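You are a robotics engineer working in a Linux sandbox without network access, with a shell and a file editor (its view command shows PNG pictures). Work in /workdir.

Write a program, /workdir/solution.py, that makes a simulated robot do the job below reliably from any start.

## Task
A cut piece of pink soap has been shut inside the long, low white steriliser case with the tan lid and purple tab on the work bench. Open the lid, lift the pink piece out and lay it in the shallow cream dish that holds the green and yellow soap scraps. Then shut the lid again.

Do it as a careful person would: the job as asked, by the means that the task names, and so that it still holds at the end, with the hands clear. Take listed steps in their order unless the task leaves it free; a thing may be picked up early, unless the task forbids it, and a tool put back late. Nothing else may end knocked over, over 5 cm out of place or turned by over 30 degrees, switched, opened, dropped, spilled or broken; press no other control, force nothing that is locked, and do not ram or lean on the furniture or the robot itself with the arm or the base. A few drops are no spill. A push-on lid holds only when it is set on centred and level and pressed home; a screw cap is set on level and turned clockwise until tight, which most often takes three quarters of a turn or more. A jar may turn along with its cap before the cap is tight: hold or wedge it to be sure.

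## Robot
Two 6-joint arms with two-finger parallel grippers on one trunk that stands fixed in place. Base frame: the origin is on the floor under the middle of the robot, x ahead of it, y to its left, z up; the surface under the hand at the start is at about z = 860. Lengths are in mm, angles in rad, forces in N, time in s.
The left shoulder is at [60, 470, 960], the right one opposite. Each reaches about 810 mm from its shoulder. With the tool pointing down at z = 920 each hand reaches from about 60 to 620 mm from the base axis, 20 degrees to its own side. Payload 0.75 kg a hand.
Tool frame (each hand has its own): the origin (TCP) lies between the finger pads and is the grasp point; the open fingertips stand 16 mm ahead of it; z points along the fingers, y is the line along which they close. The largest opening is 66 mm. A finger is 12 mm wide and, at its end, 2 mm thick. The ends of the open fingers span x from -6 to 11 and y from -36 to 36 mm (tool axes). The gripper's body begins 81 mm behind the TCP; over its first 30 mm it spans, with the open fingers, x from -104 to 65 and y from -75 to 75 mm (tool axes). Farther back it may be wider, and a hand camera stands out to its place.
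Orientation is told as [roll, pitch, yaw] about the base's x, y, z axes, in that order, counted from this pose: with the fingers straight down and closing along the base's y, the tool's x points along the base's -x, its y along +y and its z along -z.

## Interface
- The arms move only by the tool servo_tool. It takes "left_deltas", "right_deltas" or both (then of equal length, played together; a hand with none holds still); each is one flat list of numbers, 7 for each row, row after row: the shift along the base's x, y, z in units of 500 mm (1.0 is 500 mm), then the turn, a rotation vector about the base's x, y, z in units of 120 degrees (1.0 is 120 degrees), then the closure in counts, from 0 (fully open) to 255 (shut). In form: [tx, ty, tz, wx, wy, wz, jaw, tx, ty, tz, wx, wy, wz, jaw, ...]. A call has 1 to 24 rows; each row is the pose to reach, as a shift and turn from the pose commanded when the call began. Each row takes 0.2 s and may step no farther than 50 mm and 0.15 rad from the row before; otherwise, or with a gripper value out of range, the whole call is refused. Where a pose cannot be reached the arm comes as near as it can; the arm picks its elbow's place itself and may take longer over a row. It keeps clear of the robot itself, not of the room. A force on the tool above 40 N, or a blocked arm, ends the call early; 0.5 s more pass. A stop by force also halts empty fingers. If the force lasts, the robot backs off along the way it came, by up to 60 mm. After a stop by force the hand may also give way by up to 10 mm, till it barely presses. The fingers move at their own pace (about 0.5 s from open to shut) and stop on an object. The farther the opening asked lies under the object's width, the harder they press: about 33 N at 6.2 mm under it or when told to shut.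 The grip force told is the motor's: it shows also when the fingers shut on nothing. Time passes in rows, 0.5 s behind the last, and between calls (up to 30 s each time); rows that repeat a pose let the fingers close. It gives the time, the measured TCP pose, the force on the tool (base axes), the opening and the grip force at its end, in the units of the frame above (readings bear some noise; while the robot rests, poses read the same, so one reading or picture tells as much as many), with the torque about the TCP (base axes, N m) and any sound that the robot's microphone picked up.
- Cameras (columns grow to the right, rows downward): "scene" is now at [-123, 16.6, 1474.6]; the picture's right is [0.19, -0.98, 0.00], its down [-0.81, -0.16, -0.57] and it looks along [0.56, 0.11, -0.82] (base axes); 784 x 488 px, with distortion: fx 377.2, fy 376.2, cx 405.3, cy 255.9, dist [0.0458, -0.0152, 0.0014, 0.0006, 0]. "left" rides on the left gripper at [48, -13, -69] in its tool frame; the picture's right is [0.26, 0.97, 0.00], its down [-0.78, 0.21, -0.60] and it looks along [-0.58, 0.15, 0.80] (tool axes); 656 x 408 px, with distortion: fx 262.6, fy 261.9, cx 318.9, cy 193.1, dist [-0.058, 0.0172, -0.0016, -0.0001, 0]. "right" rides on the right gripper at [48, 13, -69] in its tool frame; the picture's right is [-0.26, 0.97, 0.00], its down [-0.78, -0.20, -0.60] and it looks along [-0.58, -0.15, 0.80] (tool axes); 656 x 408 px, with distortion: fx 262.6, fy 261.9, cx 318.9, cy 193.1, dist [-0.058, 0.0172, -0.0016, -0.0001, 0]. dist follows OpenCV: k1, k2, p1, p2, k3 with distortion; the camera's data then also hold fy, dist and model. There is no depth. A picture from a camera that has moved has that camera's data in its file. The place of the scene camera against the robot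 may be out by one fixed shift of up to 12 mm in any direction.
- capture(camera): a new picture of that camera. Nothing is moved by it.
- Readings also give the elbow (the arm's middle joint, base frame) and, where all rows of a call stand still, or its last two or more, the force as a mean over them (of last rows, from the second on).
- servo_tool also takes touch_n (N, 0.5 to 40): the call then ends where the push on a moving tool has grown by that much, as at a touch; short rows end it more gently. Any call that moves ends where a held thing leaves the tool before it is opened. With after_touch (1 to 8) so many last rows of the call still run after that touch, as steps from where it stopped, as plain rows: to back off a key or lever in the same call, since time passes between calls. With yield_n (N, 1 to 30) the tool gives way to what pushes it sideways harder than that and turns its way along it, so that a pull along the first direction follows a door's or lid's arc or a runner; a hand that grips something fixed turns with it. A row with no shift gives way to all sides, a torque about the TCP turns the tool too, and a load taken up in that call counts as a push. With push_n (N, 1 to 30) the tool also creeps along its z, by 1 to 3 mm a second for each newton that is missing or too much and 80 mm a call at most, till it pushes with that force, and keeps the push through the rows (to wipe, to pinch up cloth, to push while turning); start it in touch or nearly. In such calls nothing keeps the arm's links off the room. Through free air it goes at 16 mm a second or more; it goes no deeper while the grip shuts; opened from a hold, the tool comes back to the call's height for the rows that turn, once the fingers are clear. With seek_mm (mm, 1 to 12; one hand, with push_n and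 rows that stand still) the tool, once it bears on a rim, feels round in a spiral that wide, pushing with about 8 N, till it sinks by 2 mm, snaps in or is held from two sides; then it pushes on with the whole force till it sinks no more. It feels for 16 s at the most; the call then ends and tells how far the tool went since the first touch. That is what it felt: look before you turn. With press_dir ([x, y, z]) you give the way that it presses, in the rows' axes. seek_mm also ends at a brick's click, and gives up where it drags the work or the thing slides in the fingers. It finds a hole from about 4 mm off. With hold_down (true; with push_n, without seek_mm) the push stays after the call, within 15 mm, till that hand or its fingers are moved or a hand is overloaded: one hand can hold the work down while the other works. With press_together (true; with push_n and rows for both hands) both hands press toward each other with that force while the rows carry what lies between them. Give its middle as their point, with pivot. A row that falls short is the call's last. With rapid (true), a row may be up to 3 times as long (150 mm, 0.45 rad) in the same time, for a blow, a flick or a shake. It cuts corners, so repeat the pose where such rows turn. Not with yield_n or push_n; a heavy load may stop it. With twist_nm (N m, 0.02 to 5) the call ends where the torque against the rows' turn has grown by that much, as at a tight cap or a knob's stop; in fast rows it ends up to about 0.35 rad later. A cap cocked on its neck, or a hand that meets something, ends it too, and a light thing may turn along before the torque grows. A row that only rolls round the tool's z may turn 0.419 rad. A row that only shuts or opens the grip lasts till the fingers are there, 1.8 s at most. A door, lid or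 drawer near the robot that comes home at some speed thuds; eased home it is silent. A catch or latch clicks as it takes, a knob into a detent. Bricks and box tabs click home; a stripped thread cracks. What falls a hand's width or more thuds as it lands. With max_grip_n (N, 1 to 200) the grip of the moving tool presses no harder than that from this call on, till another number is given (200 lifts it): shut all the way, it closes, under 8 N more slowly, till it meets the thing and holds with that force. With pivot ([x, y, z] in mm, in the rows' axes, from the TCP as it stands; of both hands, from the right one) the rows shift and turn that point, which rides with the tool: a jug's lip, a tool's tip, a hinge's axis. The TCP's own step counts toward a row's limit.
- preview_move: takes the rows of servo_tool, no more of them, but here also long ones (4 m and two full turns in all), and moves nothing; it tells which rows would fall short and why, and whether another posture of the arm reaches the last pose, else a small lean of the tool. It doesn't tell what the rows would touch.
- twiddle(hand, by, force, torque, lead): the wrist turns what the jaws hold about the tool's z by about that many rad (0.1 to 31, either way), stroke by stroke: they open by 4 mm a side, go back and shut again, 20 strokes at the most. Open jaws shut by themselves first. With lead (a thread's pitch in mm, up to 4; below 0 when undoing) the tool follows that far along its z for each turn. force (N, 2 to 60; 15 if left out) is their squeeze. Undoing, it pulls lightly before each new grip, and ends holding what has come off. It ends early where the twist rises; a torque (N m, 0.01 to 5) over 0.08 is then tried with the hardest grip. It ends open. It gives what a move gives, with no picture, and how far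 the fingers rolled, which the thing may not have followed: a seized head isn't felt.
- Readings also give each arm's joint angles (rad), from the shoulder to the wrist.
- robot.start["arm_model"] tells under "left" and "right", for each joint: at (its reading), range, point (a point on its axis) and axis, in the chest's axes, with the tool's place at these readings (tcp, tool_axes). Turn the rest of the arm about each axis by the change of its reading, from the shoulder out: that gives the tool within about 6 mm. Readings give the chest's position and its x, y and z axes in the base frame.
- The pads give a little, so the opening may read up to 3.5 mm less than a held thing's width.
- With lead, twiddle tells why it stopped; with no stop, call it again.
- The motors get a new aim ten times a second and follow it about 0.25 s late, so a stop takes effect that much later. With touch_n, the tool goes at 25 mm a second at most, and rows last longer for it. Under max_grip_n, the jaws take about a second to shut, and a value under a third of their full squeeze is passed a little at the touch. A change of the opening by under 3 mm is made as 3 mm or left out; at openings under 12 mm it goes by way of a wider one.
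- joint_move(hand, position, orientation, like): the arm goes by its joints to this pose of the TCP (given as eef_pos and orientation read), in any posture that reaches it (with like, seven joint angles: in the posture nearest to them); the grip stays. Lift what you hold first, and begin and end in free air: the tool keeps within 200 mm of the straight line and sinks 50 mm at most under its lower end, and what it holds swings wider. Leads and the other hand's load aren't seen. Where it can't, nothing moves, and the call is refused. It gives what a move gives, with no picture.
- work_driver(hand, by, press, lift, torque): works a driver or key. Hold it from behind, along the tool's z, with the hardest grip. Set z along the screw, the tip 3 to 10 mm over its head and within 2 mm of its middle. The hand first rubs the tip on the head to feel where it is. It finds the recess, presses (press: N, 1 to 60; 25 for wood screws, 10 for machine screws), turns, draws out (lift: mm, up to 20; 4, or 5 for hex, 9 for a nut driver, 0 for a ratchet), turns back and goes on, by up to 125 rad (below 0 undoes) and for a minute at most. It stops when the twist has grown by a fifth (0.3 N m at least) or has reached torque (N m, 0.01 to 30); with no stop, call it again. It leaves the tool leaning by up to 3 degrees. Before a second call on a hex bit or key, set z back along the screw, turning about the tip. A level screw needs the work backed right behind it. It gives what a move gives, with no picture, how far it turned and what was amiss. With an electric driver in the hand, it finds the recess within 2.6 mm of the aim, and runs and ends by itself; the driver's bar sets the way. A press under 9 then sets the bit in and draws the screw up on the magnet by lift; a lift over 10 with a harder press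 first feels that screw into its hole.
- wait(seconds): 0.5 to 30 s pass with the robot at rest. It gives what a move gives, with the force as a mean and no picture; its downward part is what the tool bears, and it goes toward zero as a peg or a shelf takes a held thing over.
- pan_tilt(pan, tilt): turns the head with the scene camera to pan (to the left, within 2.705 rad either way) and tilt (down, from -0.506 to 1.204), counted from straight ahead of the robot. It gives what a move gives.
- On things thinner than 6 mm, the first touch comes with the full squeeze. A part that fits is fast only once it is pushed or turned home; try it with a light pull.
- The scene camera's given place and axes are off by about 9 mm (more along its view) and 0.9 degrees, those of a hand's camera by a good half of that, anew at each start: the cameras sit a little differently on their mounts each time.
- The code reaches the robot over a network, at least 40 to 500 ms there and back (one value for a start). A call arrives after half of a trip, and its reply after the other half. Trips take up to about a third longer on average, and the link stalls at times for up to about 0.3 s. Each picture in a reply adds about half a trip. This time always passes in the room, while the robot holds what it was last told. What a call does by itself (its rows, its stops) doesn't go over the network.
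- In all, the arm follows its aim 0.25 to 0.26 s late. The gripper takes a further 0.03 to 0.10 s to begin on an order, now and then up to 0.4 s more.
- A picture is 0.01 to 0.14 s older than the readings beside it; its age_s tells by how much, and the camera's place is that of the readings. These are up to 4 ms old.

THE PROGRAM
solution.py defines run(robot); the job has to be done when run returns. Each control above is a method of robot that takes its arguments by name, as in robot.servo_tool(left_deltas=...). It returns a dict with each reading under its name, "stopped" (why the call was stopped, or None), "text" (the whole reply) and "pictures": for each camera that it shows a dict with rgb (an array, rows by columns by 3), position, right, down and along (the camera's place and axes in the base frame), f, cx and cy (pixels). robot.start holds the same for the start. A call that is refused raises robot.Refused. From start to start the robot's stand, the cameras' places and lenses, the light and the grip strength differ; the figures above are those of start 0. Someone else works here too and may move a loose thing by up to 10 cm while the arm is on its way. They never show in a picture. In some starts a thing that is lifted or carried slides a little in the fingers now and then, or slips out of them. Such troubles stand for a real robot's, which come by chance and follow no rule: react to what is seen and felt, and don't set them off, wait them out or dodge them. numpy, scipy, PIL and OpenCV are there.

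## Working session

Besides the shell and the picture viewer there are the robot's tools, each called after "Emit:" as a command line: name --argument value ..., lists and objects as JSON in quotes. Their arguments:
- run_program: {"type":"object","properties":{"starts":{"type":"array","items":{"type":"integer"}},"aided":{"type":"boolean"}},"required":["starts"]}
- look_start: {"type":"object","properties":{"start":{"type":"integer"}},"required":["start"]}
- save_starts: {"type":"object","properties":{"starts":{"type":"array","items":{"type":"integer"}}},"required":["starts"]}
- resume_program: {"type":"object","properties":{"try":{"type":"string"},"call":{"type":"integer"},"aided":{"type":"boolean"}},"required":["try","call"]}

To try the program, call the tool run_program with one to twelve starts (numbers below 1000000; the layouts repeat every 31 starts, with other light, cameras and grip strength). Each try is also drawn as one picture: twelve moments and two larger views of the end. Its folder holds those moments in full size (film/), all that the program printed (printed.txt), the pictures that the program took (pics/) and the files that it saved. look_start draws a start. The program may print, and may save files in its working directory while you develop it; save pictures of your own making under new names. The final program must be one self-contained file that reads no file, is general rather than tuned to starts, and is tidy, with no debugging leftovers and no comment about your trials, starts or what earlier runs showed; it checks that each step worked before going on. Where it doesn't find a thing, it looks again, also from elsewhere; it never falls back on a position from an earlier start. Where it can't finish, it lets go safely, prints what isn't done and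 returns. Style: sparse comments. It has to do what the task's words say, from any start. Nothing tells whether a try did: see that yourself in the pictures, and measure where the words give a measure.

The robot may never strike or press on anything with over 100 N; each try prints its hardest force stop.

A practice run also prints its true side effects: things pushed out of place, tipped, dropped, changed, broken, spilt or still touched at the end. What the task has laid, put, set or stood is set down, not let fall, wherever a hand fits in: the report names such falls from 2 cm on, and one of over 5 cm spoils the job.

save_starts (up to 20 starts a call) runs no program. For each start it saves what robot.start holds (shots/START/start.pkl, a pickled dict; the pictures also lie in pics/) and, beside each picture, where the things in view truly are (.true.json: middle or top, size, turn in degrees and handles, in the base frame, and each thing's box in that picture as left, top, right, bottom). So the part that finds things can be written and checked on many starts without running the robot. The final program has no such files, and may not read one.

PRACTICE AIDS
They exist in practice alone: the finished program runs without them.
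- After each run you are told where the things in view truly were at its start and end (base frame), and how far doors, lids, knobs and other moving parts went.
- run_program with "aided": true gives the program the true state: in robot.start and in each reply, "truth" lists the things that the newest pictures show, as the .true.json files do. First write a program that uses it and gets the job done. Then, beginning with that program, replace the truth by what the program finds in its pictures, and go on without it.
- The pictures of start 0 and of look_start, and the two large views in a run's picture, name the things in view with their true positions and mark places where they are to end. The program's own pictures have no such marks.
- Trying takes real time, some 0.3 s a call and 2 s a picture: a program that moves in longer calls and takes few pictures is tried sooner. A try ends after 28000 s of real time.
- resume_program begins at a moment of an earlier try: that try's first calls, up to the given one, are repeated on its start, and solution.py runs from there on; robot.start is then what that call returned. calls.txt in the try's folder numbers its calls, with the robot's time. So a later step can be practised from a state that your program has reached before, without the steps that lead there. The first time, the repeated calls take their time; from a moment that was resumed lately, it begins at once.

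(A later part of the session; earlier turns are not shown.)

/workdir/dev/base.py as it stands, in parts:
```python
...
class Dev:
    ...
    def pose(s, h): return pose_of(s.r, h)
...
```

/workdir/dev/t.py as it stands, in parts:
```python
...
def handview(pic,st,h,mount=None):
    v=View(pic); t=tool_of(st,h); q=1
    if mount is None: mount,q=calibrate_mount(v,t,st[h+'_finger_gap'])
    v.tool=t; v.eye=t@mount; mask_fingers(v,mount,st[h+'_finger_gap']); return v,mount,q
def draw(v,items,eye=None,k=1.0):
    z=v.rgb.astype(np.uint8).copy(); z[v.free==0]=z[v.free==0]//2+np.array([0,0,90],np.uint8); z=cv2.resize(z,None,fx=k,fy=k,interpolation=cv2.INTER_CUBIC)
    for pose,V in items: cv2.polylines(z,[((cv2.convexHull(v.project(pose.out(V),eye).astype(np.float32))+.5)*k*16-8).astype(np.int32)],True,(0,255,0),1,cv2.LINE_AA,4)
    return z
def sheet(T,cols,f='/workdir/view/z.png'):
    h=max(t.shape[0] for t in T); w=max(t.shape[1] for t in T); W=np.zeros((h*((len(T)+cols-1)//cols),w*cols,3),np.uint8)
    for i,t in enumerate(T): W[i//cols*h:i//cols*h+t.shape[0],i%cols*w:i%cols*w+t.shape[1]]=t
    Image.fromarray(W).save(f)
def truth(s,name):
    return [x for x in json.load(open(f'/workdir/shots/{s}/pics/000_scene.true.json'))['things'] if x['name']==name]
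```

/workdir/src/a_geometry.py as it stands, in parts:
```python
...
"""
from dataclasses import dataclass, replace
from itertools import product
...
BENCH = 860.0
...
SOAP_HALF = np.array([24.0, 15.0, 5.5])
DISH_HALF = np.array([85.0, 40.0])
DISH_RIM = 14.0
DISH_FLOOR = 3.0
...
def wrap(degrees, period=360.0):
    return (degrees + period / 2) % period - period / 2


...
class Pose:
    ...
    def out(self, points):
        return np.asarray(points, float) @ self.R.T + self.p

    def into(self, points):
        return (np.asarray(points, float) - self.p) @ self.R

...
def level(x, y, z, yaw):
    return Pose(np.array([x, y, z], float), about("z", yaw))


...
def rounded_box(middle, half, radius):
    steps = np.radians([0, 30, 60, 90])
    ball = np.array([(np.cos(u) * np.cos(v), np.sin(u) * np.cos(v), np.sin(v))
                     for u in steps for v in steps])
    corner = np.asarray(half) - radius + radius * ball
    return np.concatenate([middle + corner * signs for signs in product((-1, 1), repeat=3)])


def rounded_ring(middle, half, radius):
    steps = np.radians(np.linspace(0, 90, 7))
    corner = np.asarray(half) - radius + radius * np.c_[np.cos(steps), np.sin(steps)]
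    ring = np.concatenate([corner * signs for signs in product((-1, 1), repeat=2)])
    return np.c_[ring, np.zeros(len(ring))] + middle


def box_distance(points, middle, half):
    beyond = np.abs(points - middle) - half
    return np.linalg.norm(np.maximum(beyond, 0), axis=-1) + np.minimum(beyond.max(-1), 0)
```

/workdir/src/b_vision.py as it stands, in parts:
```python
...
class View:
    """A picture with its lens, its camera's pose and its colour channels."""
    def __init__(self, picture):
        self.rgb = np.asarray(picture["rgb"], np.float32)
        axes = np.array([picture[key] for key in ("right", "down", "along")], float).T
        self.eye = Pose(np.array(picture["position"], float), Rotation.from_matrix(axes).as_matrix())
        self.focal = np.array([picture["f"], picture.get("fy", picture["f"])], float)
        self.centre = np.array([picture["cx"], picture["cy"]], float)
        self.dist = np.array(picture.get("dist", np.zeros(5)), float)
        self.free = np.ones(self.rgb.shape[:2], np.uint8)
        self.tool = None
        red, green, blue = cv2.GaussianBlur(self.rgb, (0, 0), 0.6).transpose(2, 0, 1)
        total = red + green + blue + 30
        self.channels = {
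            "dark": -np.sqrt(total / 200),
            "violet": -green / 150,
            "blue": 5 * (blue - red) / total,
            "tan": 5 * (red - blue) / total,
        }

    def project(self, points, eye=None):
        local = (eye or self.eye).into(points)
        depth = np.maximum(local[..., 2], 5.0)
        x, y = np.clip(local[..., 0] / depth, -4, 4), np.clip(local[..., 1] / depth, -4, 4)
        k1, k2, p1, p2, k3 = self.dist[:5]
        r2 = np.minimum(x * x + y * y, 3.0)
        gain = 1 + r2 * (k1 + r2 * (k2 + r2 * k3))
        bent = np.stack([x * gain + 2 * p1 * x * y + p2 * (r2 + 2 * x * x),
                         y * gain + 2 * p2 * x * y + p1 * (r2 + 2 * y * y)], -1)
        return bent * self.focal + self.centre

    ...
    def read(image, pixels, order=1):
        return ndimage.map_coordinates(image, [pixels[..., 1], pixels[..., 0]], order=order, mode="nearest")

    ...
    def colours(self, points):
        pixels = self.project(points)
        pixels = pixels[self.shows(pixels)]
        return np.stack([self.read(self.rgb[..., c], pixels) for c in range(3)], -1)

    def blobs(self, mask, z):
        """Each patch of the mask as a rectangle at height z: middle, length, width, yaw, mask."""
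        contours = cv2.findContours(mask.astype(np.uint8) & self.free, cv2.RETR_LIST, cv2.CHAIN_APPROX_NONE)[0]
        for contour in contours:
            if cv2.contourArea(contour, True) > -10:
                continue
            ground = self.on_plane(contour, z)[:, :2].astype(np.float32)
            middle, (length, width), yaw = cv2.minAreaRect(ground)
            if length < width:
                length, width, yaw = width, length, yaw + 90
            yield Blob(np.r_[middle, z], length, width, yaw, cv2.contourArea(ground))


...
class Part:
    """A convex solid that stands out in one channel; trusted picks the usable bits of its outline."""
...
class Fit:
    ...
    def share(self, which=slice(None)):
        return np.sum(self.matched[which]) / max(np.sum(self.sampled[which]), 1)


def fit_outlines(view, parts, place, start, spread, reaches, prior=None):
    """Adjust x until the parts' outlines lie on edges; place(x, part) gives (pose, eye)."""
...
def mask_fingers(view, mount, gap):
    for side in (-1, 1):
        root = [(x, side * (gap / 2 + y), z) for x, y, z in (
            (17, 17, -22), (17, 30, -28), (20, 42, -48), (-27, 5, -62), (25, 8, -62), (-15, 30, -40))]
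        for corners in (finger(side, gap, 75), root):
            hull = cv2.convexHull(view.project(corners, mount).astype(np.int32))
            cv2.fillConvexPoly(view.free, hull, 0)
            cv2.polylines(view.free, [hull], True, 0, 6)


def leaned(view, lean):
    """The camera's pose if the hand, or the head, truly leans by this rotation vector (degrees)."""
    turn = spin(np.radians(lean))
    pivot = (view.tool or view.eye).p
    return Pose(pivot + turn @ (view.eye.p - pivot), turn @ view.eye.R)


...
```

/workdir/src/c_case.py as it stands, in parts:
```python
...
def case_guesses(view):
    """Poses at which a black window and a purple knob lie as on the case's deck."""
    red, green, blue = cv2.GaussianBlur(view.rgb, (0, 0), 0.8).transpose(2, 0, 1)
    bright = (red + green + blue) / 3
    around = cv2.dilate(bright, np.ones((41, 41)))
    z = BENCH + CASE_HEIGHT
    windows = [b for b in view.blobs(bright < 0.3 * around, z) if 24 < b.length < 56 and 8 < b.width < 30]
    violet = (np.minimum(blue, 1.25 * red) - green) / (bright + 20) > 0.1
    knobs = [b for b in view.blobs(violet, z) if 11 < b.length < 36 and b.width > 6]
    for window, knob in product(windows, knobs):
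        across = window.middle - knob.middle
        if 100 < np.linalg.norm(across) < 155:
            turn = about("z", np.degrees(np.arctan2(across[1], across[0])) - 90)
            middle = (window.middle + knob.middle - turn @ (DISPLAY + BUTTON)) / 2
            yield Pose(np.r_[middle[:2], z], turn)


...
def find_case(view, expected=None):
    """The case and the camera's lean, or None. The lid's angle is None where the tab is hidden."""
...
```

View /workdir/view/z.png

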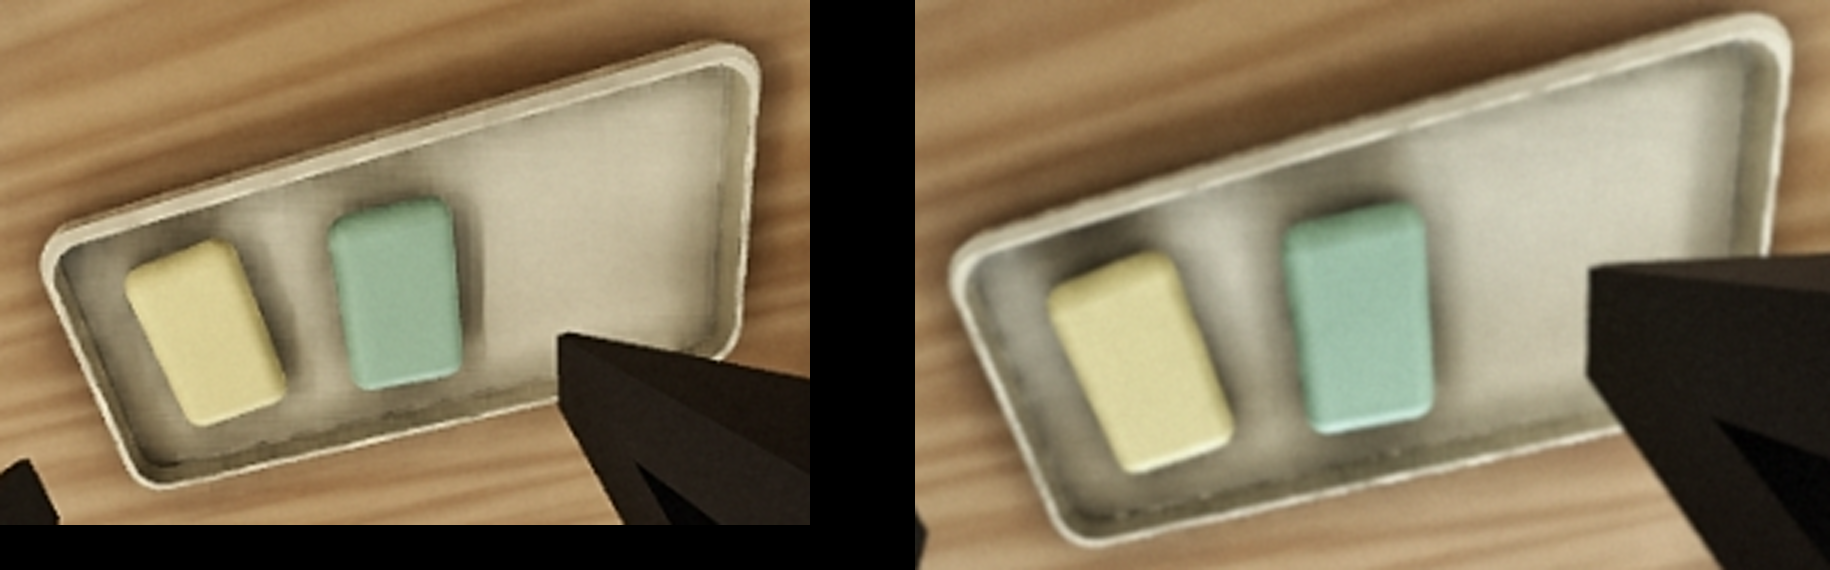

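```bash
cd /workdir; python3 - <<'E'
s=open('src/b_vision.py').read()
s=s.replace('''            "tan": 5 * (red - blue) / total,
''','''            "cream": 5 * (blue - red - 25) / total,
            "yellow": 8 * (green - blue + 0.2 * (green - 200)) / total,
            "green": 8 * (green - red) / total,
            "pink": 5 * (red + blue - 2 * green) / total,
''')
s=s.replace('''        red, green, blue = cv2.GaussianBlur(self.rgb, (0, 0), 0.6).transpose(2, 0, 1)
''','''        red, green, blue = self.planes = cv2.GaussianBlur(self.rgb, (0, 0), 0.7).transpose(2, 0, 1)
''')
s=s.replace("middle, length, width, yaw, mask.","middle, length, width, yaw and area.")
open('src/b_vision.py','w').write(s)
s=open('src/c_case.py').read()
s=s.replace("cv2.GaussianBlur(view.rgb, (0, 0), 0.8).transpose(2, 0, 1)","view.planes")
open('src/c_case.py','w').write(s)
E
cat > src/d_dish.py <<'E'


# A bar of soap and the dish have their origin in the middle of their underside, x along their length.
BAR = rounded_box([0, 0, SOAP_HALF[2]], SOAP_HALF, 3.5)
RIM = Part(rounded_ring([0, 0, DISH_RIM], DISH_HALF, 8), "cream", spacing=3)


@dataclass
class Dish:
    pose: Pose
    scraps: dict  # channel: pose in the dish's frame

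    def holds(self, point, margin=0.0):
        return (np.abs(self.pose.into(point)[:2]) < DISH_HALF - margin).all()


def fit_bar(view, channel, guess, height_spread):
    fit = fit_outlines(view, [Part(BAR, channel, spacing=2)], lambda x, _: (level(*x), view.eye),
                       np.r_[guess.p, guess.yaw], [12, 12, height_spread, 15], (9, 6, 4, 3, 2, 2))
    return level(*fit.x), fit


def dish_around(view, seed):
    """The pose around this point at which a rim of the dish's size shows best."""
    along, across = np.arange(-150, 151, 2.0), np.arange(-66, 67, 2.0)
    grid = np.stack([*np.meshgrid(along, across), np.zeros((len(across), len(along)))], -1)
    outside = box_distance(grid[11:-11, 31:-31, :2], 0, DISH_HALF)
    rim = (np.where(np.abs(outside) < 4.5, -np.sign(outside), 0)).astype(np.float32)
    found = []
    for yaw in range(0, 180, 3):
        frame = level(*seed[:2], BENCH + DISH_RIM, yaw)
        patch = view.read(view.channels["cream"], view.project(frame.out(grid)))
        patch = np.clip(patch, *np.percentile(patch, [25, 80])).astype(np.float32)
        score = cv2.matchTemplate(patch, rim, cv2.TM_CCOEFF)
        row, column = np.unravel_index(score.argmax(), score.shape)
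        found.append((score.max(), frame @ level(2 * (column - 31), 2 * (row - 11), -DISH_RIM, 0)))
    return max(found, key=lambda f: f[0])[1]


def find_scraps(view, pose):
    floor = view.colours(pose.out([(x, y, DISH_FLOOR) for x in range(-72, 73, 4) for y in (-16, 0, 16)]))
    if len(floor) < 40:
        return {}
    red, green, blue = view.planes / np.median(floor, 0)[:, None, None]
    masks = {"green": green > 1.07 * red, "yellow": (blue < 0.93 * green) & (green > 0.95 * red) & (green > 0.9)}
    scraps = {}
    for channel, mask in masks.items():
        for blob in view.blobs(mask, pose.p[2] + DISH_FLOOR + 8):
            if 800 < blob.area < 2400 and Dish(pose, {}).holds(blob.middle):
                bar, fit = fit_bar(view, channel, level(*blob.middle - [0, 0, 8], blob.yaw), 0.1)
                if fit.share() > 0.55:
                    scraps[channel] = level(*pose.into(bar.p), bar.yaw - pose.yaw)
    return scraps


def fit_dish(view, dish, lean):
    """x holds the dish's place and yaw and the camera's lean about x and y."""
    parts = [RIM] + [Part(pose.out(BAR), channel, spacing=3) for channel, pose in dish.scraps.items()]
    fit = fit_outlines(view, parts, lambda x, _: (level(*x[:4]), leaned(view, [*x[4:], 0])),
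                       np.r_[dish.pose.p, dish.pose.yaw, 0, 0], [15, 15, 5, 6, lean, lean], (9, 6, 4, 3, 2, 2))
    return Dish(level(*fit.x[:4]), dish.scraps), np.r_[fit.x[4:], 0], fit


def find_dish(view):
    """The dish that holds a green and a yellow scrap, and the camera's lean; or None."""
    red, green, blue = view.planes
    lean = 3.0 if view.tool else 0.3
    for ratio in (1.08, 1.03):
        for blob in view.blobs((green > ratio * red) & (green > blue) & (green > 90), BENCH + DISH_RIM):
            if not (30 < blob.length < 70 and 15 < blob.width < 50):
                continue
            dish, turn, fit = fit_dish(view, Dish(dish_around(view, blob.middle), {}), lean)
            if fit.share() > 0.6:
                dish.scraps = find_scraps(view.turned(turn), dish.pose)
                if len(dish.scraps) == 2:
                    return dish, turn
    return None


def pink_bars(view, z):
    """Patches of pink that may be the soap, whole or in part, if it lies at height z."""
    red, _, blue = view.planes
    pink = view.channels["pink"]
    for least in (0.5, 0.3):
        for blob in view.blobs((pink > least) & (pink < 1.7) & (red > 1.04 * blue), z + 8):
            if blob.area > 350 and blob.length < 80 and 12 < blob.width < 55:
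                yield level(*blob.middle[:2], z, blob.yaw)
E
python3 - <<'E'
s=open('/workdir/src/b_vision.py').read()
s=s.replace('''    def project(self, points, eye=None):''','''    def turned(self, lean):
        view = copy(self)
        view.eye = leaned(self, lean)
        return view

    def project(self, points, eye=None):''')
open('/workdir/src/b_vision.py','w').write(s)
s=open('/workdir/src/a_geometry.py').read()
s=s.replace("from dataclasses import dataclass, replace","from copy import copy\nfrom dataclasses import dataclass")
open('/workdir/src/a_geometry.py','w').write(s)
E
cat > dev/t3.py <<'E'
exec(open('dev/t.py').read())
for n in range(34):
    st=pickle.load(open(f'/workdir/shots/{n}/start.pkl','rb')); v=View(st['pictures']['scene']); d=truth(n,'soap scrap dish')[0]
    t0=time.time(); f=find_dish(v); c=find_case(View(st['pictures']['scene']))
    ce=None if c is None else c[0].pose.p-truth(n,'uv steriliser box')[0]['centre']-[0,0,37]
    print(n,None if f is None else (f[0].pose.p-d['centre']+[0,0,7],round(f[0].pose.yaw,1),*[(p.p[:2],round(wrap(p.yaw-90,180))) for p in f[0].scraps.values()]),'%.1f'%(time.time()-t0),ce)
T=[]
for f in ['007_start1/r0','007_start2/r0','007_start3/r0','007_start5/r0']:
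    d=pickle.load(open(f'runs/{f}.pkl','rb')); v,m,q=handview(d['pic'],d['state'],'right')
    D,l=find_dish(v); print(D.pose.p,D.pose.yaw,l,[(p.p[:2],round(wrap(p.yaw-90,180))) for p in D.scraps.values()])
    T.append(draw(v.turned(l),[(D.pose,RIM.corners)]+[(D.pose@p,BAR) for p in D.scraps.values()],k=2)[:450,400:1150])
sheet(T,2)
E
python3 dev/t3.py | sed 's/array//g;s/np.float64//g'
```

```text
0 None 2.5 [11.9  9.  10. ]
1 None 2.4 [5.  3.1 8.9]
2 None 3.7 [11.9 14.5  6.3]
3 None 3.2 [ 1.6 -0.7  5.3]
4 None 3.5 [-20.2  23.5  16.7]
5 None 4.4 [-16.1   9.1   6.4]
6 None 3.2 [-20.7 -18.6   9.4]
7 None 4.3 [ 0.2 -0.1  8.1]
8 None 2.4 [13.6  4.8 -4.1]
9 None 2.5 [-1.4 -7.3  2.2]
10 None 3.1 [-6.8  2.8 -4.7]
11 None 2.5 [ 9.3 -3.9  0.8]
12 None 3.4 [-27.8   6.4  11.6]
13 None 3.6 [-0.9  6.2  9.2]
14 None 4.9 [  9.9 -21.4   3.6]
15 None 4.2 [ 13.6 -15.5  10.5]
16 None 4.9 [ 6.1  5.6 -5.6]
17 None 2.4 [ 2.2 -0.6 -1.1]
18 (([0.4, 7.6, 0.2]), (90.2), (([-3. , -9.1]), -4), (([-53.6,  -6.1]), 6)) 1.0 [-0.6  7.1  6.1]
19 None 2.7 [5.3 9.9 8.7]
20 (([-2.1,  5. , -0.8]), (91.4), (([ -3.8, -11.5]), -4), (([-54.7,  -9.5]), 5)) 0.8 [-4.8  5.4  4.9]
21 None 3.1 [17.2 -5.9  3.3]
22 None 2.8 [-2.6  3.3  5.1]
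23 None 3.3 None
24 None 1.4 [-10.6   1.7   8.8]
25 None 3.0 [-4.9 19.8  4.7]
26 None 1.8 [18.8 -2.5  2. ]
27 None 6.2 [  8.8 -10.3   5.1]
28 None 2.5 [7.5 4.9 4. ]
29 None 3.5 [2.9 4.  9.6]
30 (([23.5, -7.3, -3.4]), (91.0), (([ -5.9, -12.5]), -3), (([-58.1, -10.1]), 3)) 0.9 [12.8 -5.2  7.2]
31 None 4.9 [12.3  8.   6.3]
32 None 2.5 [-0.4 -4.1 -1.3]
33 None 6.0 [11.7  2.1 -4. ]
[ 362.  -214.8  857.3] 90.9338804833973 [0.6 2.  0. ] [(([-0.5, -2.3]), -3), (([-50.7,   0.7]), 5)]Traceback (most recent call last):
  File "/workdir/dev/t3.py", line 10, in <module>
    D,l=find_dish(v); print(D.pose.p,D.pose.yaw,l,[(p.p[:2],round(wrap(p.yaw-90,180))) for p in D.scraps.values()])
    ^^^
TypeError: cannot unpack non-iterable NoneType object
```

View /workdir/view/z.png

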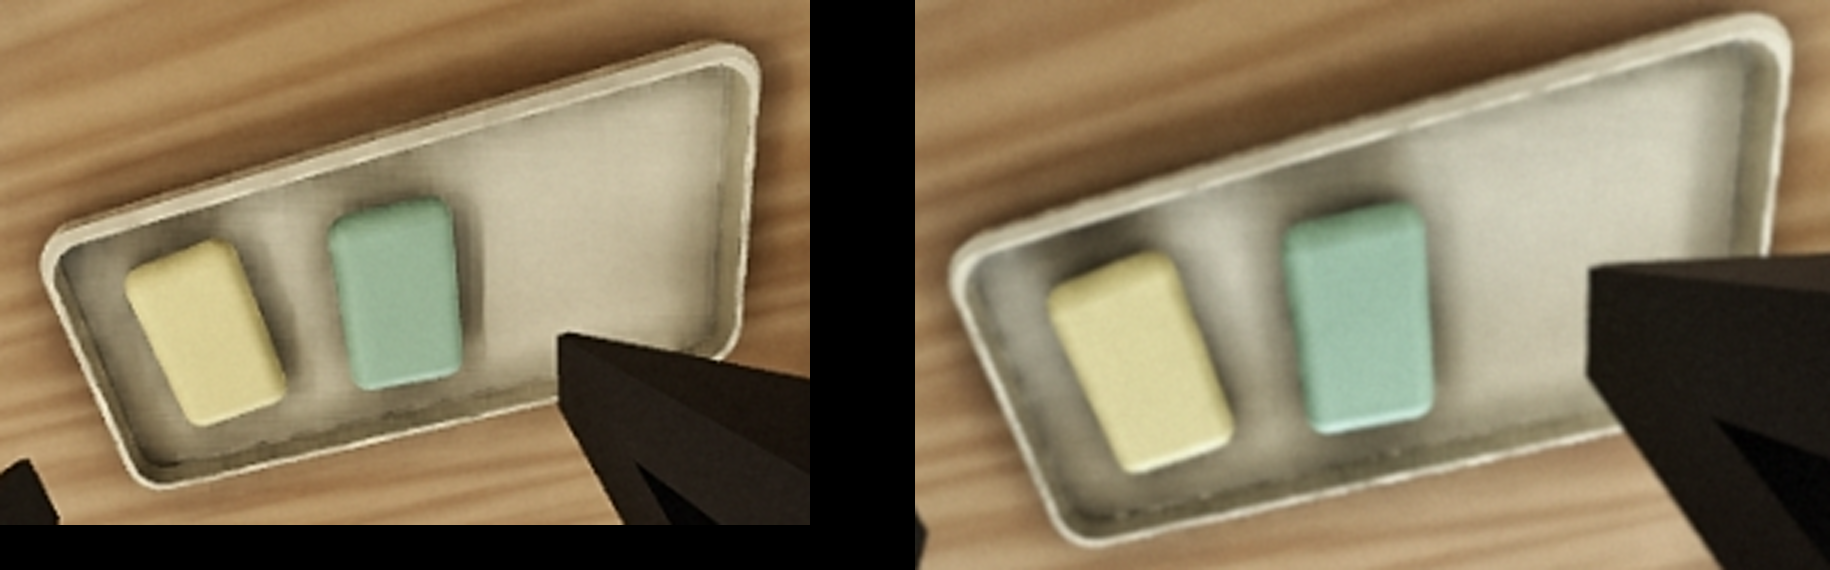

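```bash
cd /workdir; cat > dev/t3.py <<'E'
exec(open('dev/t.py').read())
T=[]
def show(v,seed,k,lean):
    g=dish_around(v,seed); D,l,fit=fit_dish(v,Dish(g,{}),lean); print(g.p,g.yaw,D.pose.p,fit.share(),list(find_scraps(v.turned(l),D.pose)))
    c=v.project(D.pose.p); x,y=(c*k).astype(int); sl=np.s_[max(y-130,0):max(y-130,0)+260,x-250:x+250]
    T.append(draw(v.turned(l),[(D.pose,RIM.corners)],k=k)[sl])
    for ch in (np.clip((v.channels['cream']+1.5)*200,0,255),np.clip((v.channels['green']+1.2)*200,0,255)):
        T.append(np.repeat(cv2.resize(ch.astype(np.uint8),None,fx=k,fy=k,interpolation=cv2.INTER_CUBIC)[sl][...,None],3,2))
for n in (0,4,18):
    st=pickle.load(open(f'/workdir/shots/{n}/start.pkl','rb')); v=View(st['pictures']['scene']); d=truth(n,'soap scrap dish')[0]
    show(v,np.array(d['centre']),4.5,.3)
d=pickle.load(open(f'runs/007_start2/r0.pkl','rb')); v,m,q=handview(d['pic'],d['state'],'right'); show(v,np.array([420,-170,870]),1.7,3)
sheet(T,3)
E
python3 dev/t3.py | sed 's/array//g;s/np.float64//g'
```

```text
[ 390. -164.  860.] 90.0 [ 389.5 -166.1  857.9] 1.0 ['green']
[ 369.1 -202.   860. ] 93.0 [ 368.5 -201.2  859.8] 0.875 ['green']
[ 372. -162.  860.] 90.0 [ 370.6 -162.4  860.1] 0.6557377049180327 ['green', 'yellow']
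[ 418.3 -163.9  860. ] 87.0 [ 413.7 -165.   856.5] 0.968421052631579 ['green']
```

View /workdir/view/z.png

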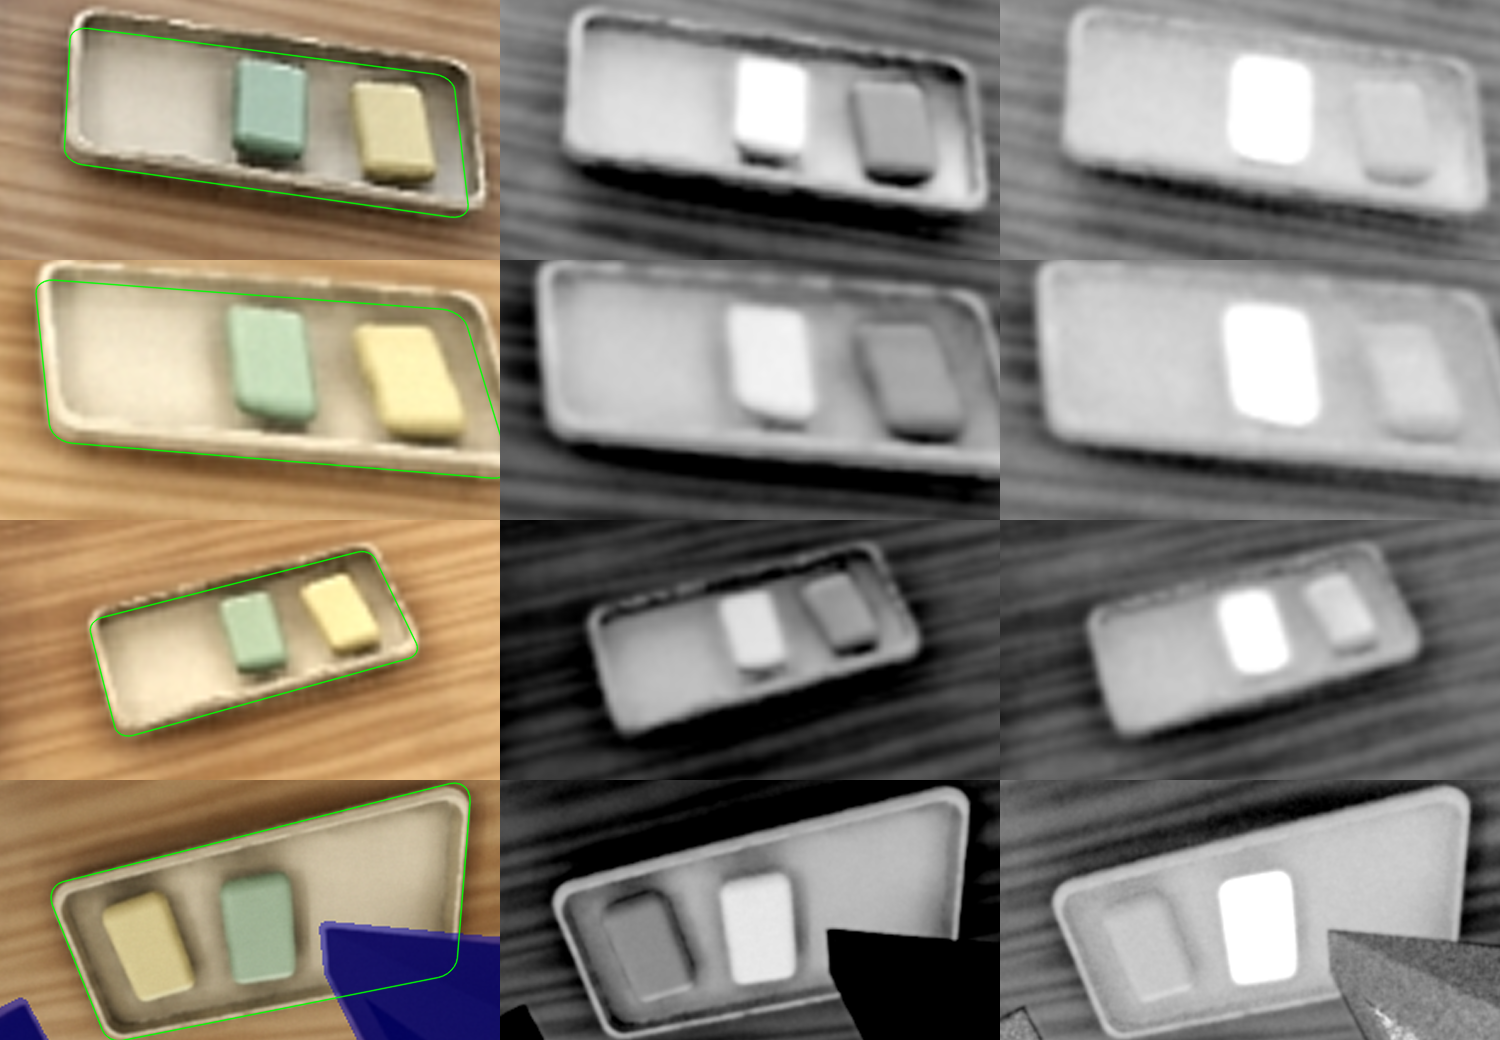

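```bash
cd /workdir; python3 - <<'E'
s=open('src/b_vision.py').read()
s=s.replace('''            "cream": 5 * (blue - red - 25) / total,
            "yellow": 8 * (green - blue + 0.2 * (green - 200)) / total,
''','''            "yellow": (green - blue) / 50,
''')
open('src/b_vision.py','w').write(s)
s=open('src/d_dish.py').read()
s=s.replace('"cream"','"green"')
s=s.replace('''    red, green, blue = view.planes / np.median(floor, 0)[:, None, None]
    masks = {"green": green > 1.07 * red, "yellow": (blue < 0.93 * green) & (green > 0.95 * red) & (green > 0.9)}
''','''    red, green, blue = view.planes / np.median(floor, 0)[:, None, None]
    inside = np.zeros_like(view.free)
    cv2.fillConvexPoly(inside, cv2.convexHull(view.project(pose.out(RIM.corners * [0.95, 0.9, 1])).astype(np.int32)), 1)
    masks = {"green": green > 1.07 * red, "yellow": (green - blue > 0.075) & (green < 1.06 * red) & (green > 0.85)}
''').replace("view.blobs(mask, pose.p[2] + DISH_FLOOR + 8)","view.blobs(mask & inside, pose.p[2] + DISH_FLOOR + 8)").replace(" and Dish(pose, {}).holds(blob.middle)","")
open('src/d_dish.py','w').write(s)
E
cat > dev/t4.py <<'E'
exec(open('dev/t.py').read())
for n in range(34):
    st=pickle.load(open(f'/workdir/shots/{n}/start.pkl','rb')); v=View(st['pictures']['scene']); d=truth(n,'soap scrap dish')[0]
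    t0=time.time(); f=find_dish(v)
    print(n,None if f is None else (f[0].pose.p-d['centre']+[0,0,7],round(f[0].pose.yaw,1),*[(p.p[:2],round(wrap(p.yaw-90,180))) for p in f[0].scraps.values()]),'%.1f'%(time.time()-t0))
T=[]
for f in ['007_start1/r0','007_start2/r0','007_start3/r0','007_start5/r0']:
    d=pickle.load(open(f'runs/{f}.pkl','rb')); v,m,q=handview(d['pic'],d['state'],'right')
    D,l=find_dish(v); print(D.pose.p,D.pose.yaw,l,[(p.p[:2],round(wrap(p.yaw-90,180))) for p in D.scraps.values()])
    T.append(draw(v.turned(l),[(D.pose,RIM.corners)]+[(D.pose@p,BAR) for p in D.scraps.values()],k=2)[:420,440:1100])
sheet(T,2)
E
python3 dev/t4.py | sed 's/array//g;s/np.float64//g;s/[][()]//g'
```

```text
0 16.6,  4.6, -0.5, 90.8,  -5.7, -11.8, -2, -57.5,  -8.6, 5 0.4
1  5.8, -4.7,  0.3, 89.9,  -6.6, -10.3, -3, -59.9,  -7.7, 4 0.5
2 13.3, 12.7, -0.4, 90.5,  -3.1, -12.1, -2, -54.1,  -7.1, 4 0.5
3 -5.1,  1.1,  0.9, 89.8, -1.5, -8.1, -4, -51.6,  -4.9, 3 1.2
4 -2.1, 19.1, -0.1, 91.6,  -6.7, -10.7, -3, -59. ,  -7.8, 6 0.5
5 None 5.5
6 -14. , -21.2,  -3.5, 91.2,  -5.8, -11.2, -5, -57.9,  -7.1, 3 0.5
7 None 4.3
8  451.1, -518.1,    0.2, 0.7, -39.4,  14.7, -66,  15. , -26.6, -84 1.4
9   3.9, -10.9,  -0.4, 92.6, -2.8, -9. , -4, -53.7,  -4.9, 2 1.0
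10 -17.9,   8.4,  -0.4, 90.9, -1.5, -4.7, -5, -50.1,  -2.4, 4 0.4
11  5.3, -2.7, -0.1, 91.7, -1., -9., -3, -50.8,  -7. , 3 0.5
12 -26.8,   7. ,   0.5, 88.9, -3. , -8.8, -4, -53.9,  -6.5, 6 0.8
13 None 3.4
14 None 4.0
15  13. , -16.3,  -0.2, 88.5,  -4.4, -10. , -2, -56.4,  -7.2, 4 0.9
16 -5.6, 10.4,  0.7, 91.2, -1.9, -4.8, -4, -50.5,  -2. , 2 0.5
17 -10. ,   3.5,   1.3, 89.6, -1.4, -6.8, -4, -50.6,  -4.3, 4 1.7
18 -0.5,  7.5,  0.3, 90.3, -2.7, -9.9, -4, -53.4,  -6.2, 5 0.4
19 None 2.2
20 -3.5,  4.8, -0.3, 91.4,  -3.2, -11.9, -4, -53.9,  -8.9, 4 0.4
21 None 2.2
22 None 2.5
23 None 3.5
24 None 1.5
25 -5.7, 21.3,  0.1, 91.1, -1.3, -9.3, -2, -52.2,  -6. , 5 0.5
26 None 1.9
27   8.7, -11.2,   0.8, 89.8,  -3.6, -10.8, -3, -54.4,  -8.1, 4 2.4
28 None 1.7
29 15.6,  1.9, -1.1, 91.1,  -6. , -11.5, -3, -57.8,  -9. , 4 0.3
30 19.1, -7. , -0.7, 90.8,  -4.4, -12.6, -3, -55.9,  -9.8, 5 0.3
31  7.3, 11.6,  3. , 90.0, -1.6, -8.6, -3, -51.4,  -4.7, 3 0.3
32 None 1.8
33 -1.5,  6.8, -1.2, 91.4, -1.3, -7.5, -5, -50.3,  -4.9, 3 0.8
 362.1 -214.9  857.4 90.92347062919714 0.6 2.  0.  -0.4, -2.4, -3, -50.7,   0.3, 5
 413.8 -165.1  856.6 88.5604905988011 -0.8  2.   0.  -0.5, -1.9, -3, -50.6,   1. , 5
 363.4 -168.6  857.2 90.36808893720938 -0.5  2.1  0.  -0. , -1.6, -3, -50.3,   1.2, 5
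 411.3 -166.   858.5 94.49329913562161 -0.3  0.2  0.  -0.5, -1.9, -3, -50.6,   0.9, 5
```

View /workdir/view/z.png

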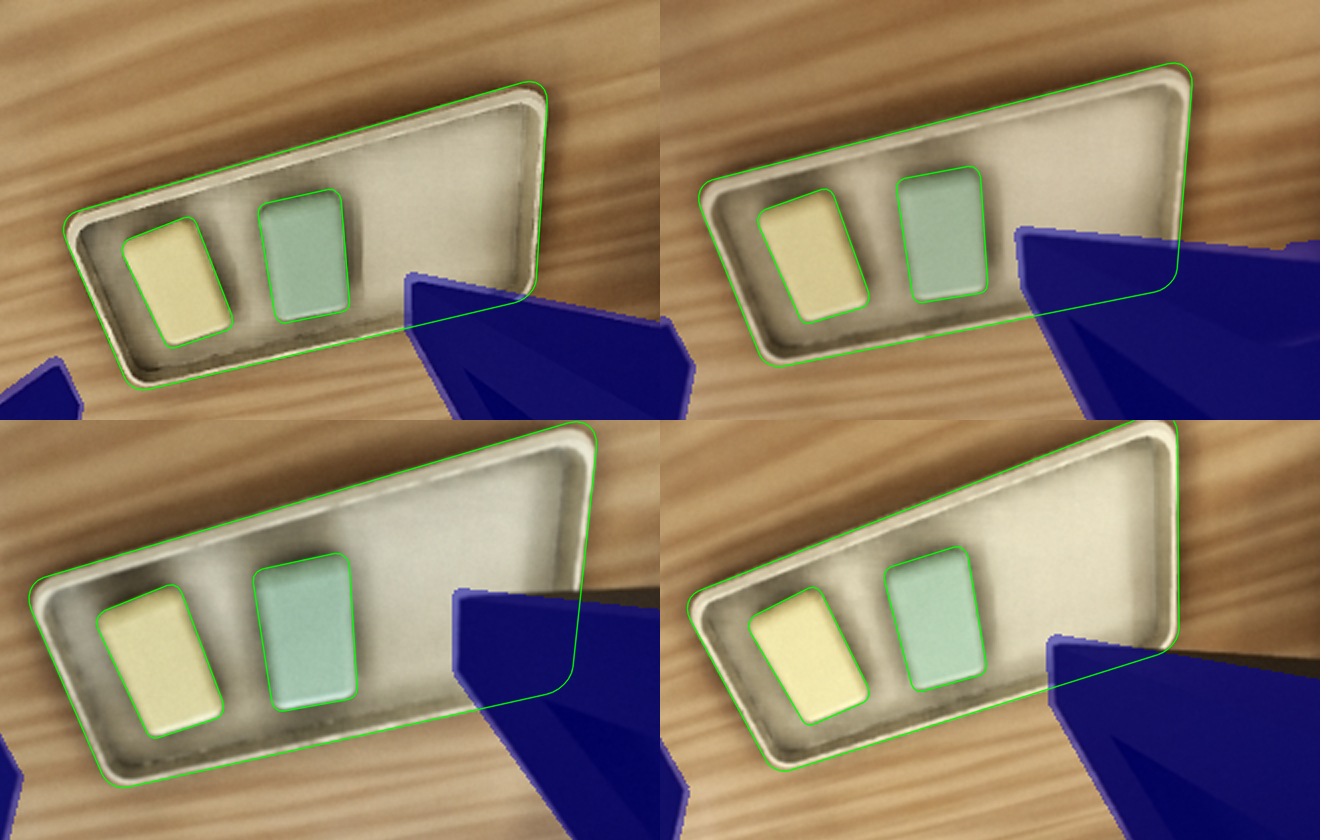

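```bash
cd /workdir; python3 - <<'E'
s=open('src/d_dish.py').read()
s=s.replace('''RIM = Part(rounded_ring([0, 0, DISH_RIM], DISH_HALF, 8), "green", spacing=3)''','''RIM = Part(np.r_[rounded_ring([0, 0, DISH_RIM], DISH_HALF, 8), rounded_ring([0, 0, 3], DISH_HALF - 2, 8)],
           "green", spacing=3)''')
open('src/d_dish.py','w').write(s)
E
cat > dev/t3.py <<'E'
exec(open('dev/t.py').read())
T=[]
def show(v,seed,k,lean):
    g=dish_around(v,seed); D,l,fit=fit_dish(v,Dish(g,{}),lean); sc=find_scraps(v.turned(l),D.pose); print(D.pose.p,fit.share(),{k:p.p for k,p in sc.items()})
    c=v.project(D.pose.p); x,y=(c*k).astype(int); sl=np.s_[max(y-130,0):max(y-130,0)+260,max(x-250,0):x+250]
    T.append(draw(v.turned(l),[(D.pose,RIM.corners)]+[(D.pose@p,BAR) for p in sc.values()],k=k)[sl])
for n in (5,7,8,13,14,19,21,22,23,24,26,28):
    st=pickle.load(open(f'/workdir/shots/{n}/start.pkl','rb')); v=View(st['pictures']['scene']); d=truth(n,'soap scrap dish')[0]
    show(v,np.array(d['centre']),4,.3)
sheet(T,3)
E
python3 dev/t3.py | sed 's/array//g;s/np.float64//g'
```

```text
[ 407.8 -163.2  864. ] 0.95 {'green': ([ 0.2, -1.8,  3. ]), 'yellow': ([-50.4,   0.7,   3. ])}
[ 370.2 -218.5  865.1] 1.0 {'green': ([-0.8, -1.4,  3. ]), 'yellow': ([-50.6,   2. ,   3. ])}
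[ 431.8 -161.8  858.9] 1.0 {'green': ([-0.8, -1.7,  3. ]), 'yellow': ([-49.5,   2. ,   3. ])}
[ 375.  -212.8  864.3] 1.0 {'green': ([-0.6, -1.1,  3. ])}
[ 432.3 -192.7  862.4] 0.9827586206896551 {'green': ([-0.8, -2.2,  3. ]), 'yellow': ([-50.9,   0.3,   3. ])}
[ 379.8 -207.3  864.2] 1.0 {'green': ([-1. , -1.7,  3. ]), 'yellow': ([-50.8,   2.5,   3. ])}
[ 437.4 -176.7  863.5] 0.9863013698630136 {'green': ([-0.4, -1.1,  3. ]), 'yellow': ([-50.5,   0.4,   3. ])}
[ 419.9 -164.8  861.7] 1.0 {'green': ([-0.6, -0.7,  3. ]), 'yellow': ([-50.2,   3.3,   3. ])}
[ 417.9 -166.2  859.8] 1.0 {'green': ([-1.1, -1.9,  3. ]), 'yellow': ([-50. ,   1.2,   3. ])}
[ 412.1 -175.7  863.4] 0.875 {'green': ([ 1.5, -2. ,  3. ]), 'yellow': ([-49.6,   0.5,   3. ])}
[ 438.6 -171.   862.2] 1.0 {'green': ([-0.3, -0.9,  3. ]), 'yellow': ([-50.2,   2.2,   3. ])}
[ 425.9 -159.7  860.2] 1.0 {'green': ([-0.4, -0.5,  3. ])}
```

View /workdir/view/z.png

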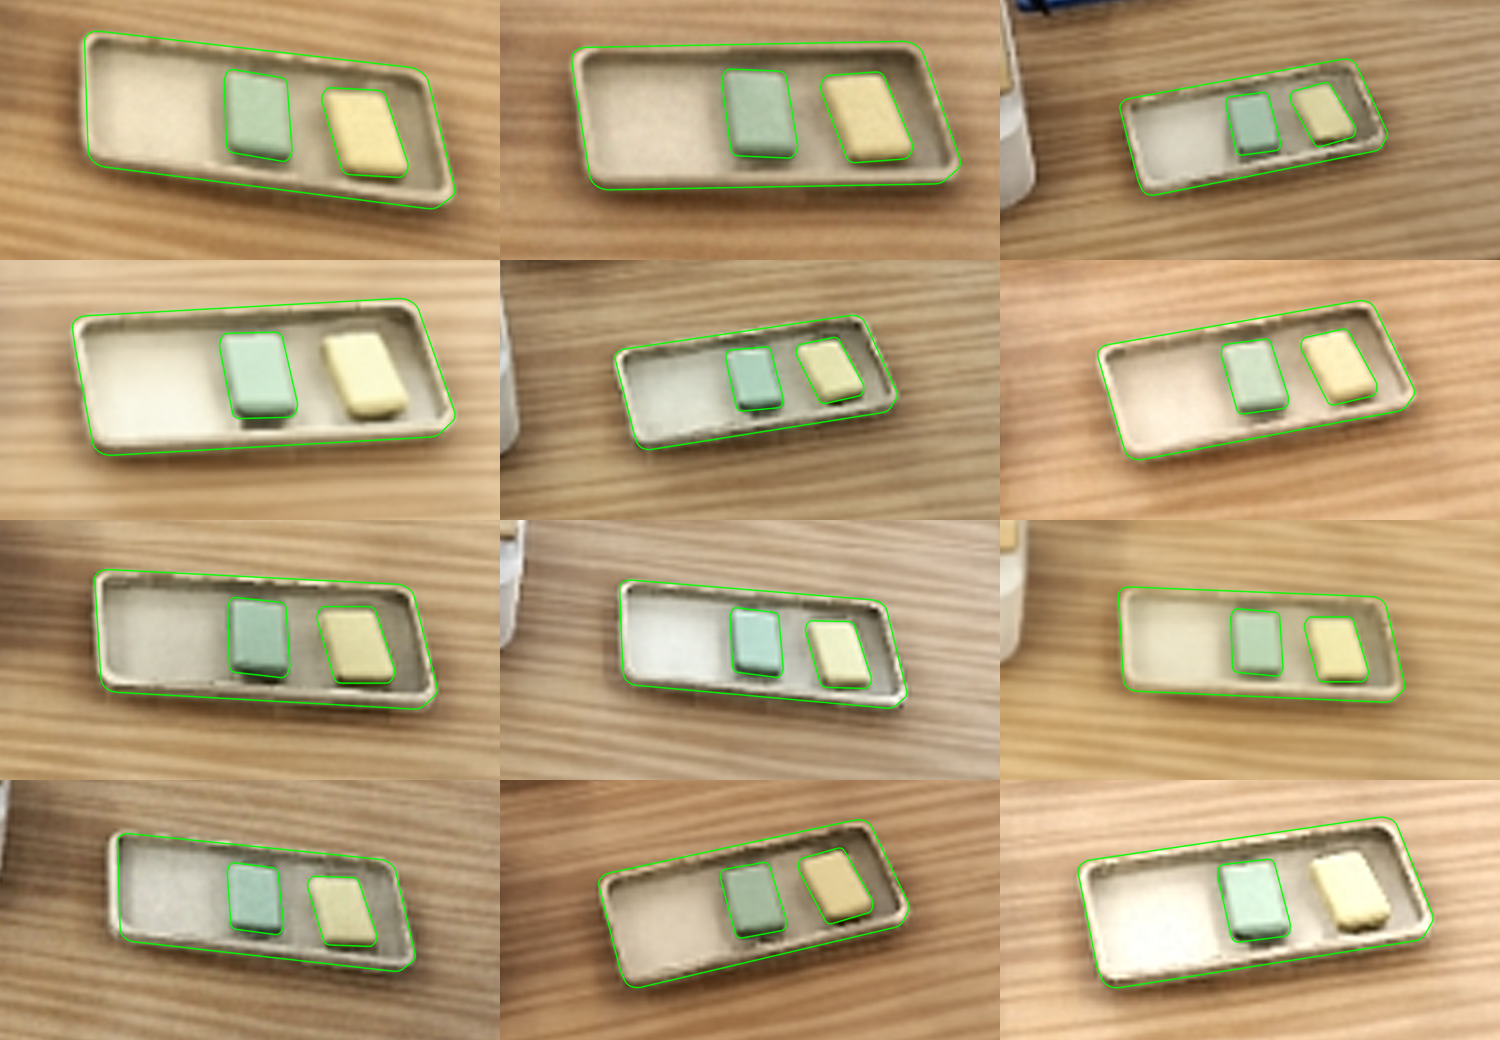

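```bash
cd /workdir; python3 - <<'E'
s=open('src/d_dish.py').read()
a=s.index("def find_scraps"); b=s.index("def fit_dish")
s=s[:a]+'''def find_scraps(view, pose):
    z = pose.p[2] + DISH_FLOOR
    floor = view.project(pose.out([(x, y, 10) for x in range(-72, 73, 4) for y in (-16, 0, 16)]))
    inside = np.zeros_like(view.free)
    cv2.fillConvexPoly(inside, cv2.convexHull(view.project(pose.out(RIM.corners * 0.92)).astype(np.int32)), 1)
    scraps = {}
    for channel in ("green", "yellow"):
        image = view.channels[channel]
        least = np.percentile(view.read(image, floor), [50, 94]).mean()
        for blob in view.blobs((image > least) & inside, z + 8):
            if 800 < blob.area < 2400:
                bar, fit = fit_bar(view, channel, level(*blob.middle[:2], z, blob.yaw), 0.1)
                if fit.share() > 0.6:
                    scraps[channel] = level(*pose.into(bar.p), bar.yaw - pose.yaw)
    return scraps


'''+s[b:]
a=s.index("def find_dish"); b=s.index("def pink_bars")
s=s[:a]+'''def find_dish(view):
    """The dish that holds a green and a yellow scrap, and the camera's lean; or None."""
    red, green, blue = view.planes
    for ratio in (1.05, 1.1, 1.01):
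        blobs = view.blobs((green > ratio * red) & (green > blue) & (green > 80), BENCH + DISH_RIM)
        bars = [b for b in blobs if 30 < b.length < 70 and 15 < b.width < 50 and b.area > 0.7 * b.length * b.width]
        for blob in sorted(bars, key=lambda b: np.linalg.norm(b.middle - view.eye.p))[:3]:
            dish, lean, fit = fit_dish(view, Dish(dish_around(view, blob.middle), {}), 3.0 if view.tool else 0.3)
            if fit.share() > 0.7:
                dish.scraps = find_scraps(view.turned(lean), dish.pose)
                if len(dish.scraps) == 2 and 25 < np.linalg.norm(dish.scraps["green"].p - dish.scraps["yellow"].p):
                    return dish, lean
    return None


'''+s[b:]
open('src/d_dish.py','w').write(s)
s=open('src/b_vision.py').read()
s=s.replace("(17, 17, -22), (17, 30, -28), (20, 42, -48)","(13, 6, 0), (19, 17, -20), (20, 30, -28), (22, 42, -48)")
open('src/b_vision.py','w').write(s)
E
python3 dev/t4.py | sed 's/array//g;s/np.float64//g;s/[][()]//g'
```

```text
0 14.6,  2.6,  6.4, 90.9,  1. , -1.6, -2, -50. ,   2.1, 6 0.4
1 None 2.6
2 14.9, 12.3,  3.6, 89.9, -0.5, -2.1, -2, -50.9,   2.2, 5 0.4
3 -1.6,  1.4,  2.9, 89.3, -0.8, -1.2, -3, -50.8,   1.5, 3 0.4
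4 -6.3, 16.7,  7.6, 91.4,  1.5, -3.2, -3, -49.8,  -0.2, 5 0.4
5 -12.3,   7.1,   4.1, 91.0,  0. , -1.9, -4, -50.5,   0.7, 5 0.4
6 -19.4, -21.8,   6. , 90.5,  0.8, -1.9, -4, -50.2,   1.4, 3 0.4
7 0.3, 1.4, 5. , 89.9, -0.7, -1.4, -5, -50.6,   2. , 3 0.4
8 11.9,  8.1, -1.2, 91.1, -0.9, -1.8, -4, -49.7,   1.9, 4 0.4
9   3.8, -10.7,   4.1, 92.4, -0.3, -1.5, -4, -50.7,   2.5, 3 0.4
10 -10.5,   6.7,  -2.3, 90.5, -1.1, -0.6, -5, -49.9,   1.6, 5 0.4
11 10. , -2.2,  1.3, 90.9, -0.5, -0.9, -3, -50.2,   1. , 3 0.4
12 -27.4,   6.5,   5.4, 89.1, -0.1, -2.1, -3, -50.4,   0.7, 6 0.4
13 4.8, 7.3, 4.4, 90.5, -0.6, -1.2, -2, -51.,   2., 3 0.4
14  12.5, -22.9,   2.3, 90.3, -0.7, -2.3, -4, -50.9,   0.6, 4 0.3
15  11.7, -18.7,   5.4, 88.4,  1.3, -2.1, -3, -49.9,   0.8, 5 0.5
16  0.9,  9.5, -0.9, 91.0, -1.8, -1.4, -3, -50.5,   1.8, 4 0.5
17 -3.2,  3. ,  0.5, 89.8, -1.4, -1.6, -4, -50.6,   1.3, 4 0.4
18 0.7, 7.7, 3.9, 90.1, -1.5, -2.8, -3, -51.6,   1. , 5 0.4
19  9.9, 12.6,  4.1, 89.8, -1. , -1.8, -4, -50.7,   2.6, 3 0.3
20 -2.9,  4.5,  4.1, 90.6, -0.3, -2.4, -4, -50.7,   0. , 5 0.3
21 17.3, -6.6,  3.5, 90.6, -0.4, -1.1, -5, -50.5,   0.8, 5 0.3
22 0. , 5.2, 1.6, 90.1, -0.5, -0.7, -3, -50.2,   3.3, 5 0.3
23 -2.2,  3.8, -0.2, 91.4, -1.2, -2. , -4, -50. ,   0.9, 4 0.4
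24 -8. , -5.7,  3.5, 90.2,  1.4, -2. , -3, -49.7,   0.6, 5 0.4
25 -2.6, 21.8,  2.7, 90.1, -0.7, -1.1, -2, -51.2,   1.1, 6 0.4
26 18.5, -1. ,  2.2, 90.4, -0.4, -0.9, -3, -50.2,   2.3, 4 0.5
27  10.5, -12. ,   4.1, 90.7, -0.6, -2.5, -4, -51. ,   1.2, 4 0.4
28  6. , 10.4,  0.1, 89.0, -0.4, -0.5, -2, -50.4,   2. , 5 0.4
29 16.3,  2.4,  3.2, 91.4, -4. , -2.4, -5, -55.4,   0.9, 4 0.4
30 17.1, -7.6,  5.4, 90.9,  0.1, -2.4, -4, -50.5,   0.9, 3 0.4
31 12.2, 11.8,  3.8, 89.8, -1.4, -2.6, -2, -51. ,   1.2, 4 0.4
32 -3.9, -3.9,  1.9, 90.9, -0.6, -1.4, -4, -50.5,   2.2, 4 0.4
33  5.8,  6.4, -1.8, 90.3, -1.3, -1.4, -4, -50.3,   0.5, 4 0.4
 363.4 -214.8  857.8 90.93167182811979 0.6 1.4 0.  -0.5, -2.3, -3, -50.7,   0.5, 5
 413.6 -165.4  856.5 88.58573310866763 -0.9  2.   0.  -0.4, -1.9, -3, -50.6,   1. , 5
 363.5 -168.6  857.2 90.36834619183331 -0.5  2.1  0.  -0. , -1.6, -3, -50.3,   1.2, 5
 410.9 -166.8  858.3 94.531303531932 -0.6  0.4  0.  -0.3, -1.9, -3, -50.5,   0.9, 5
```

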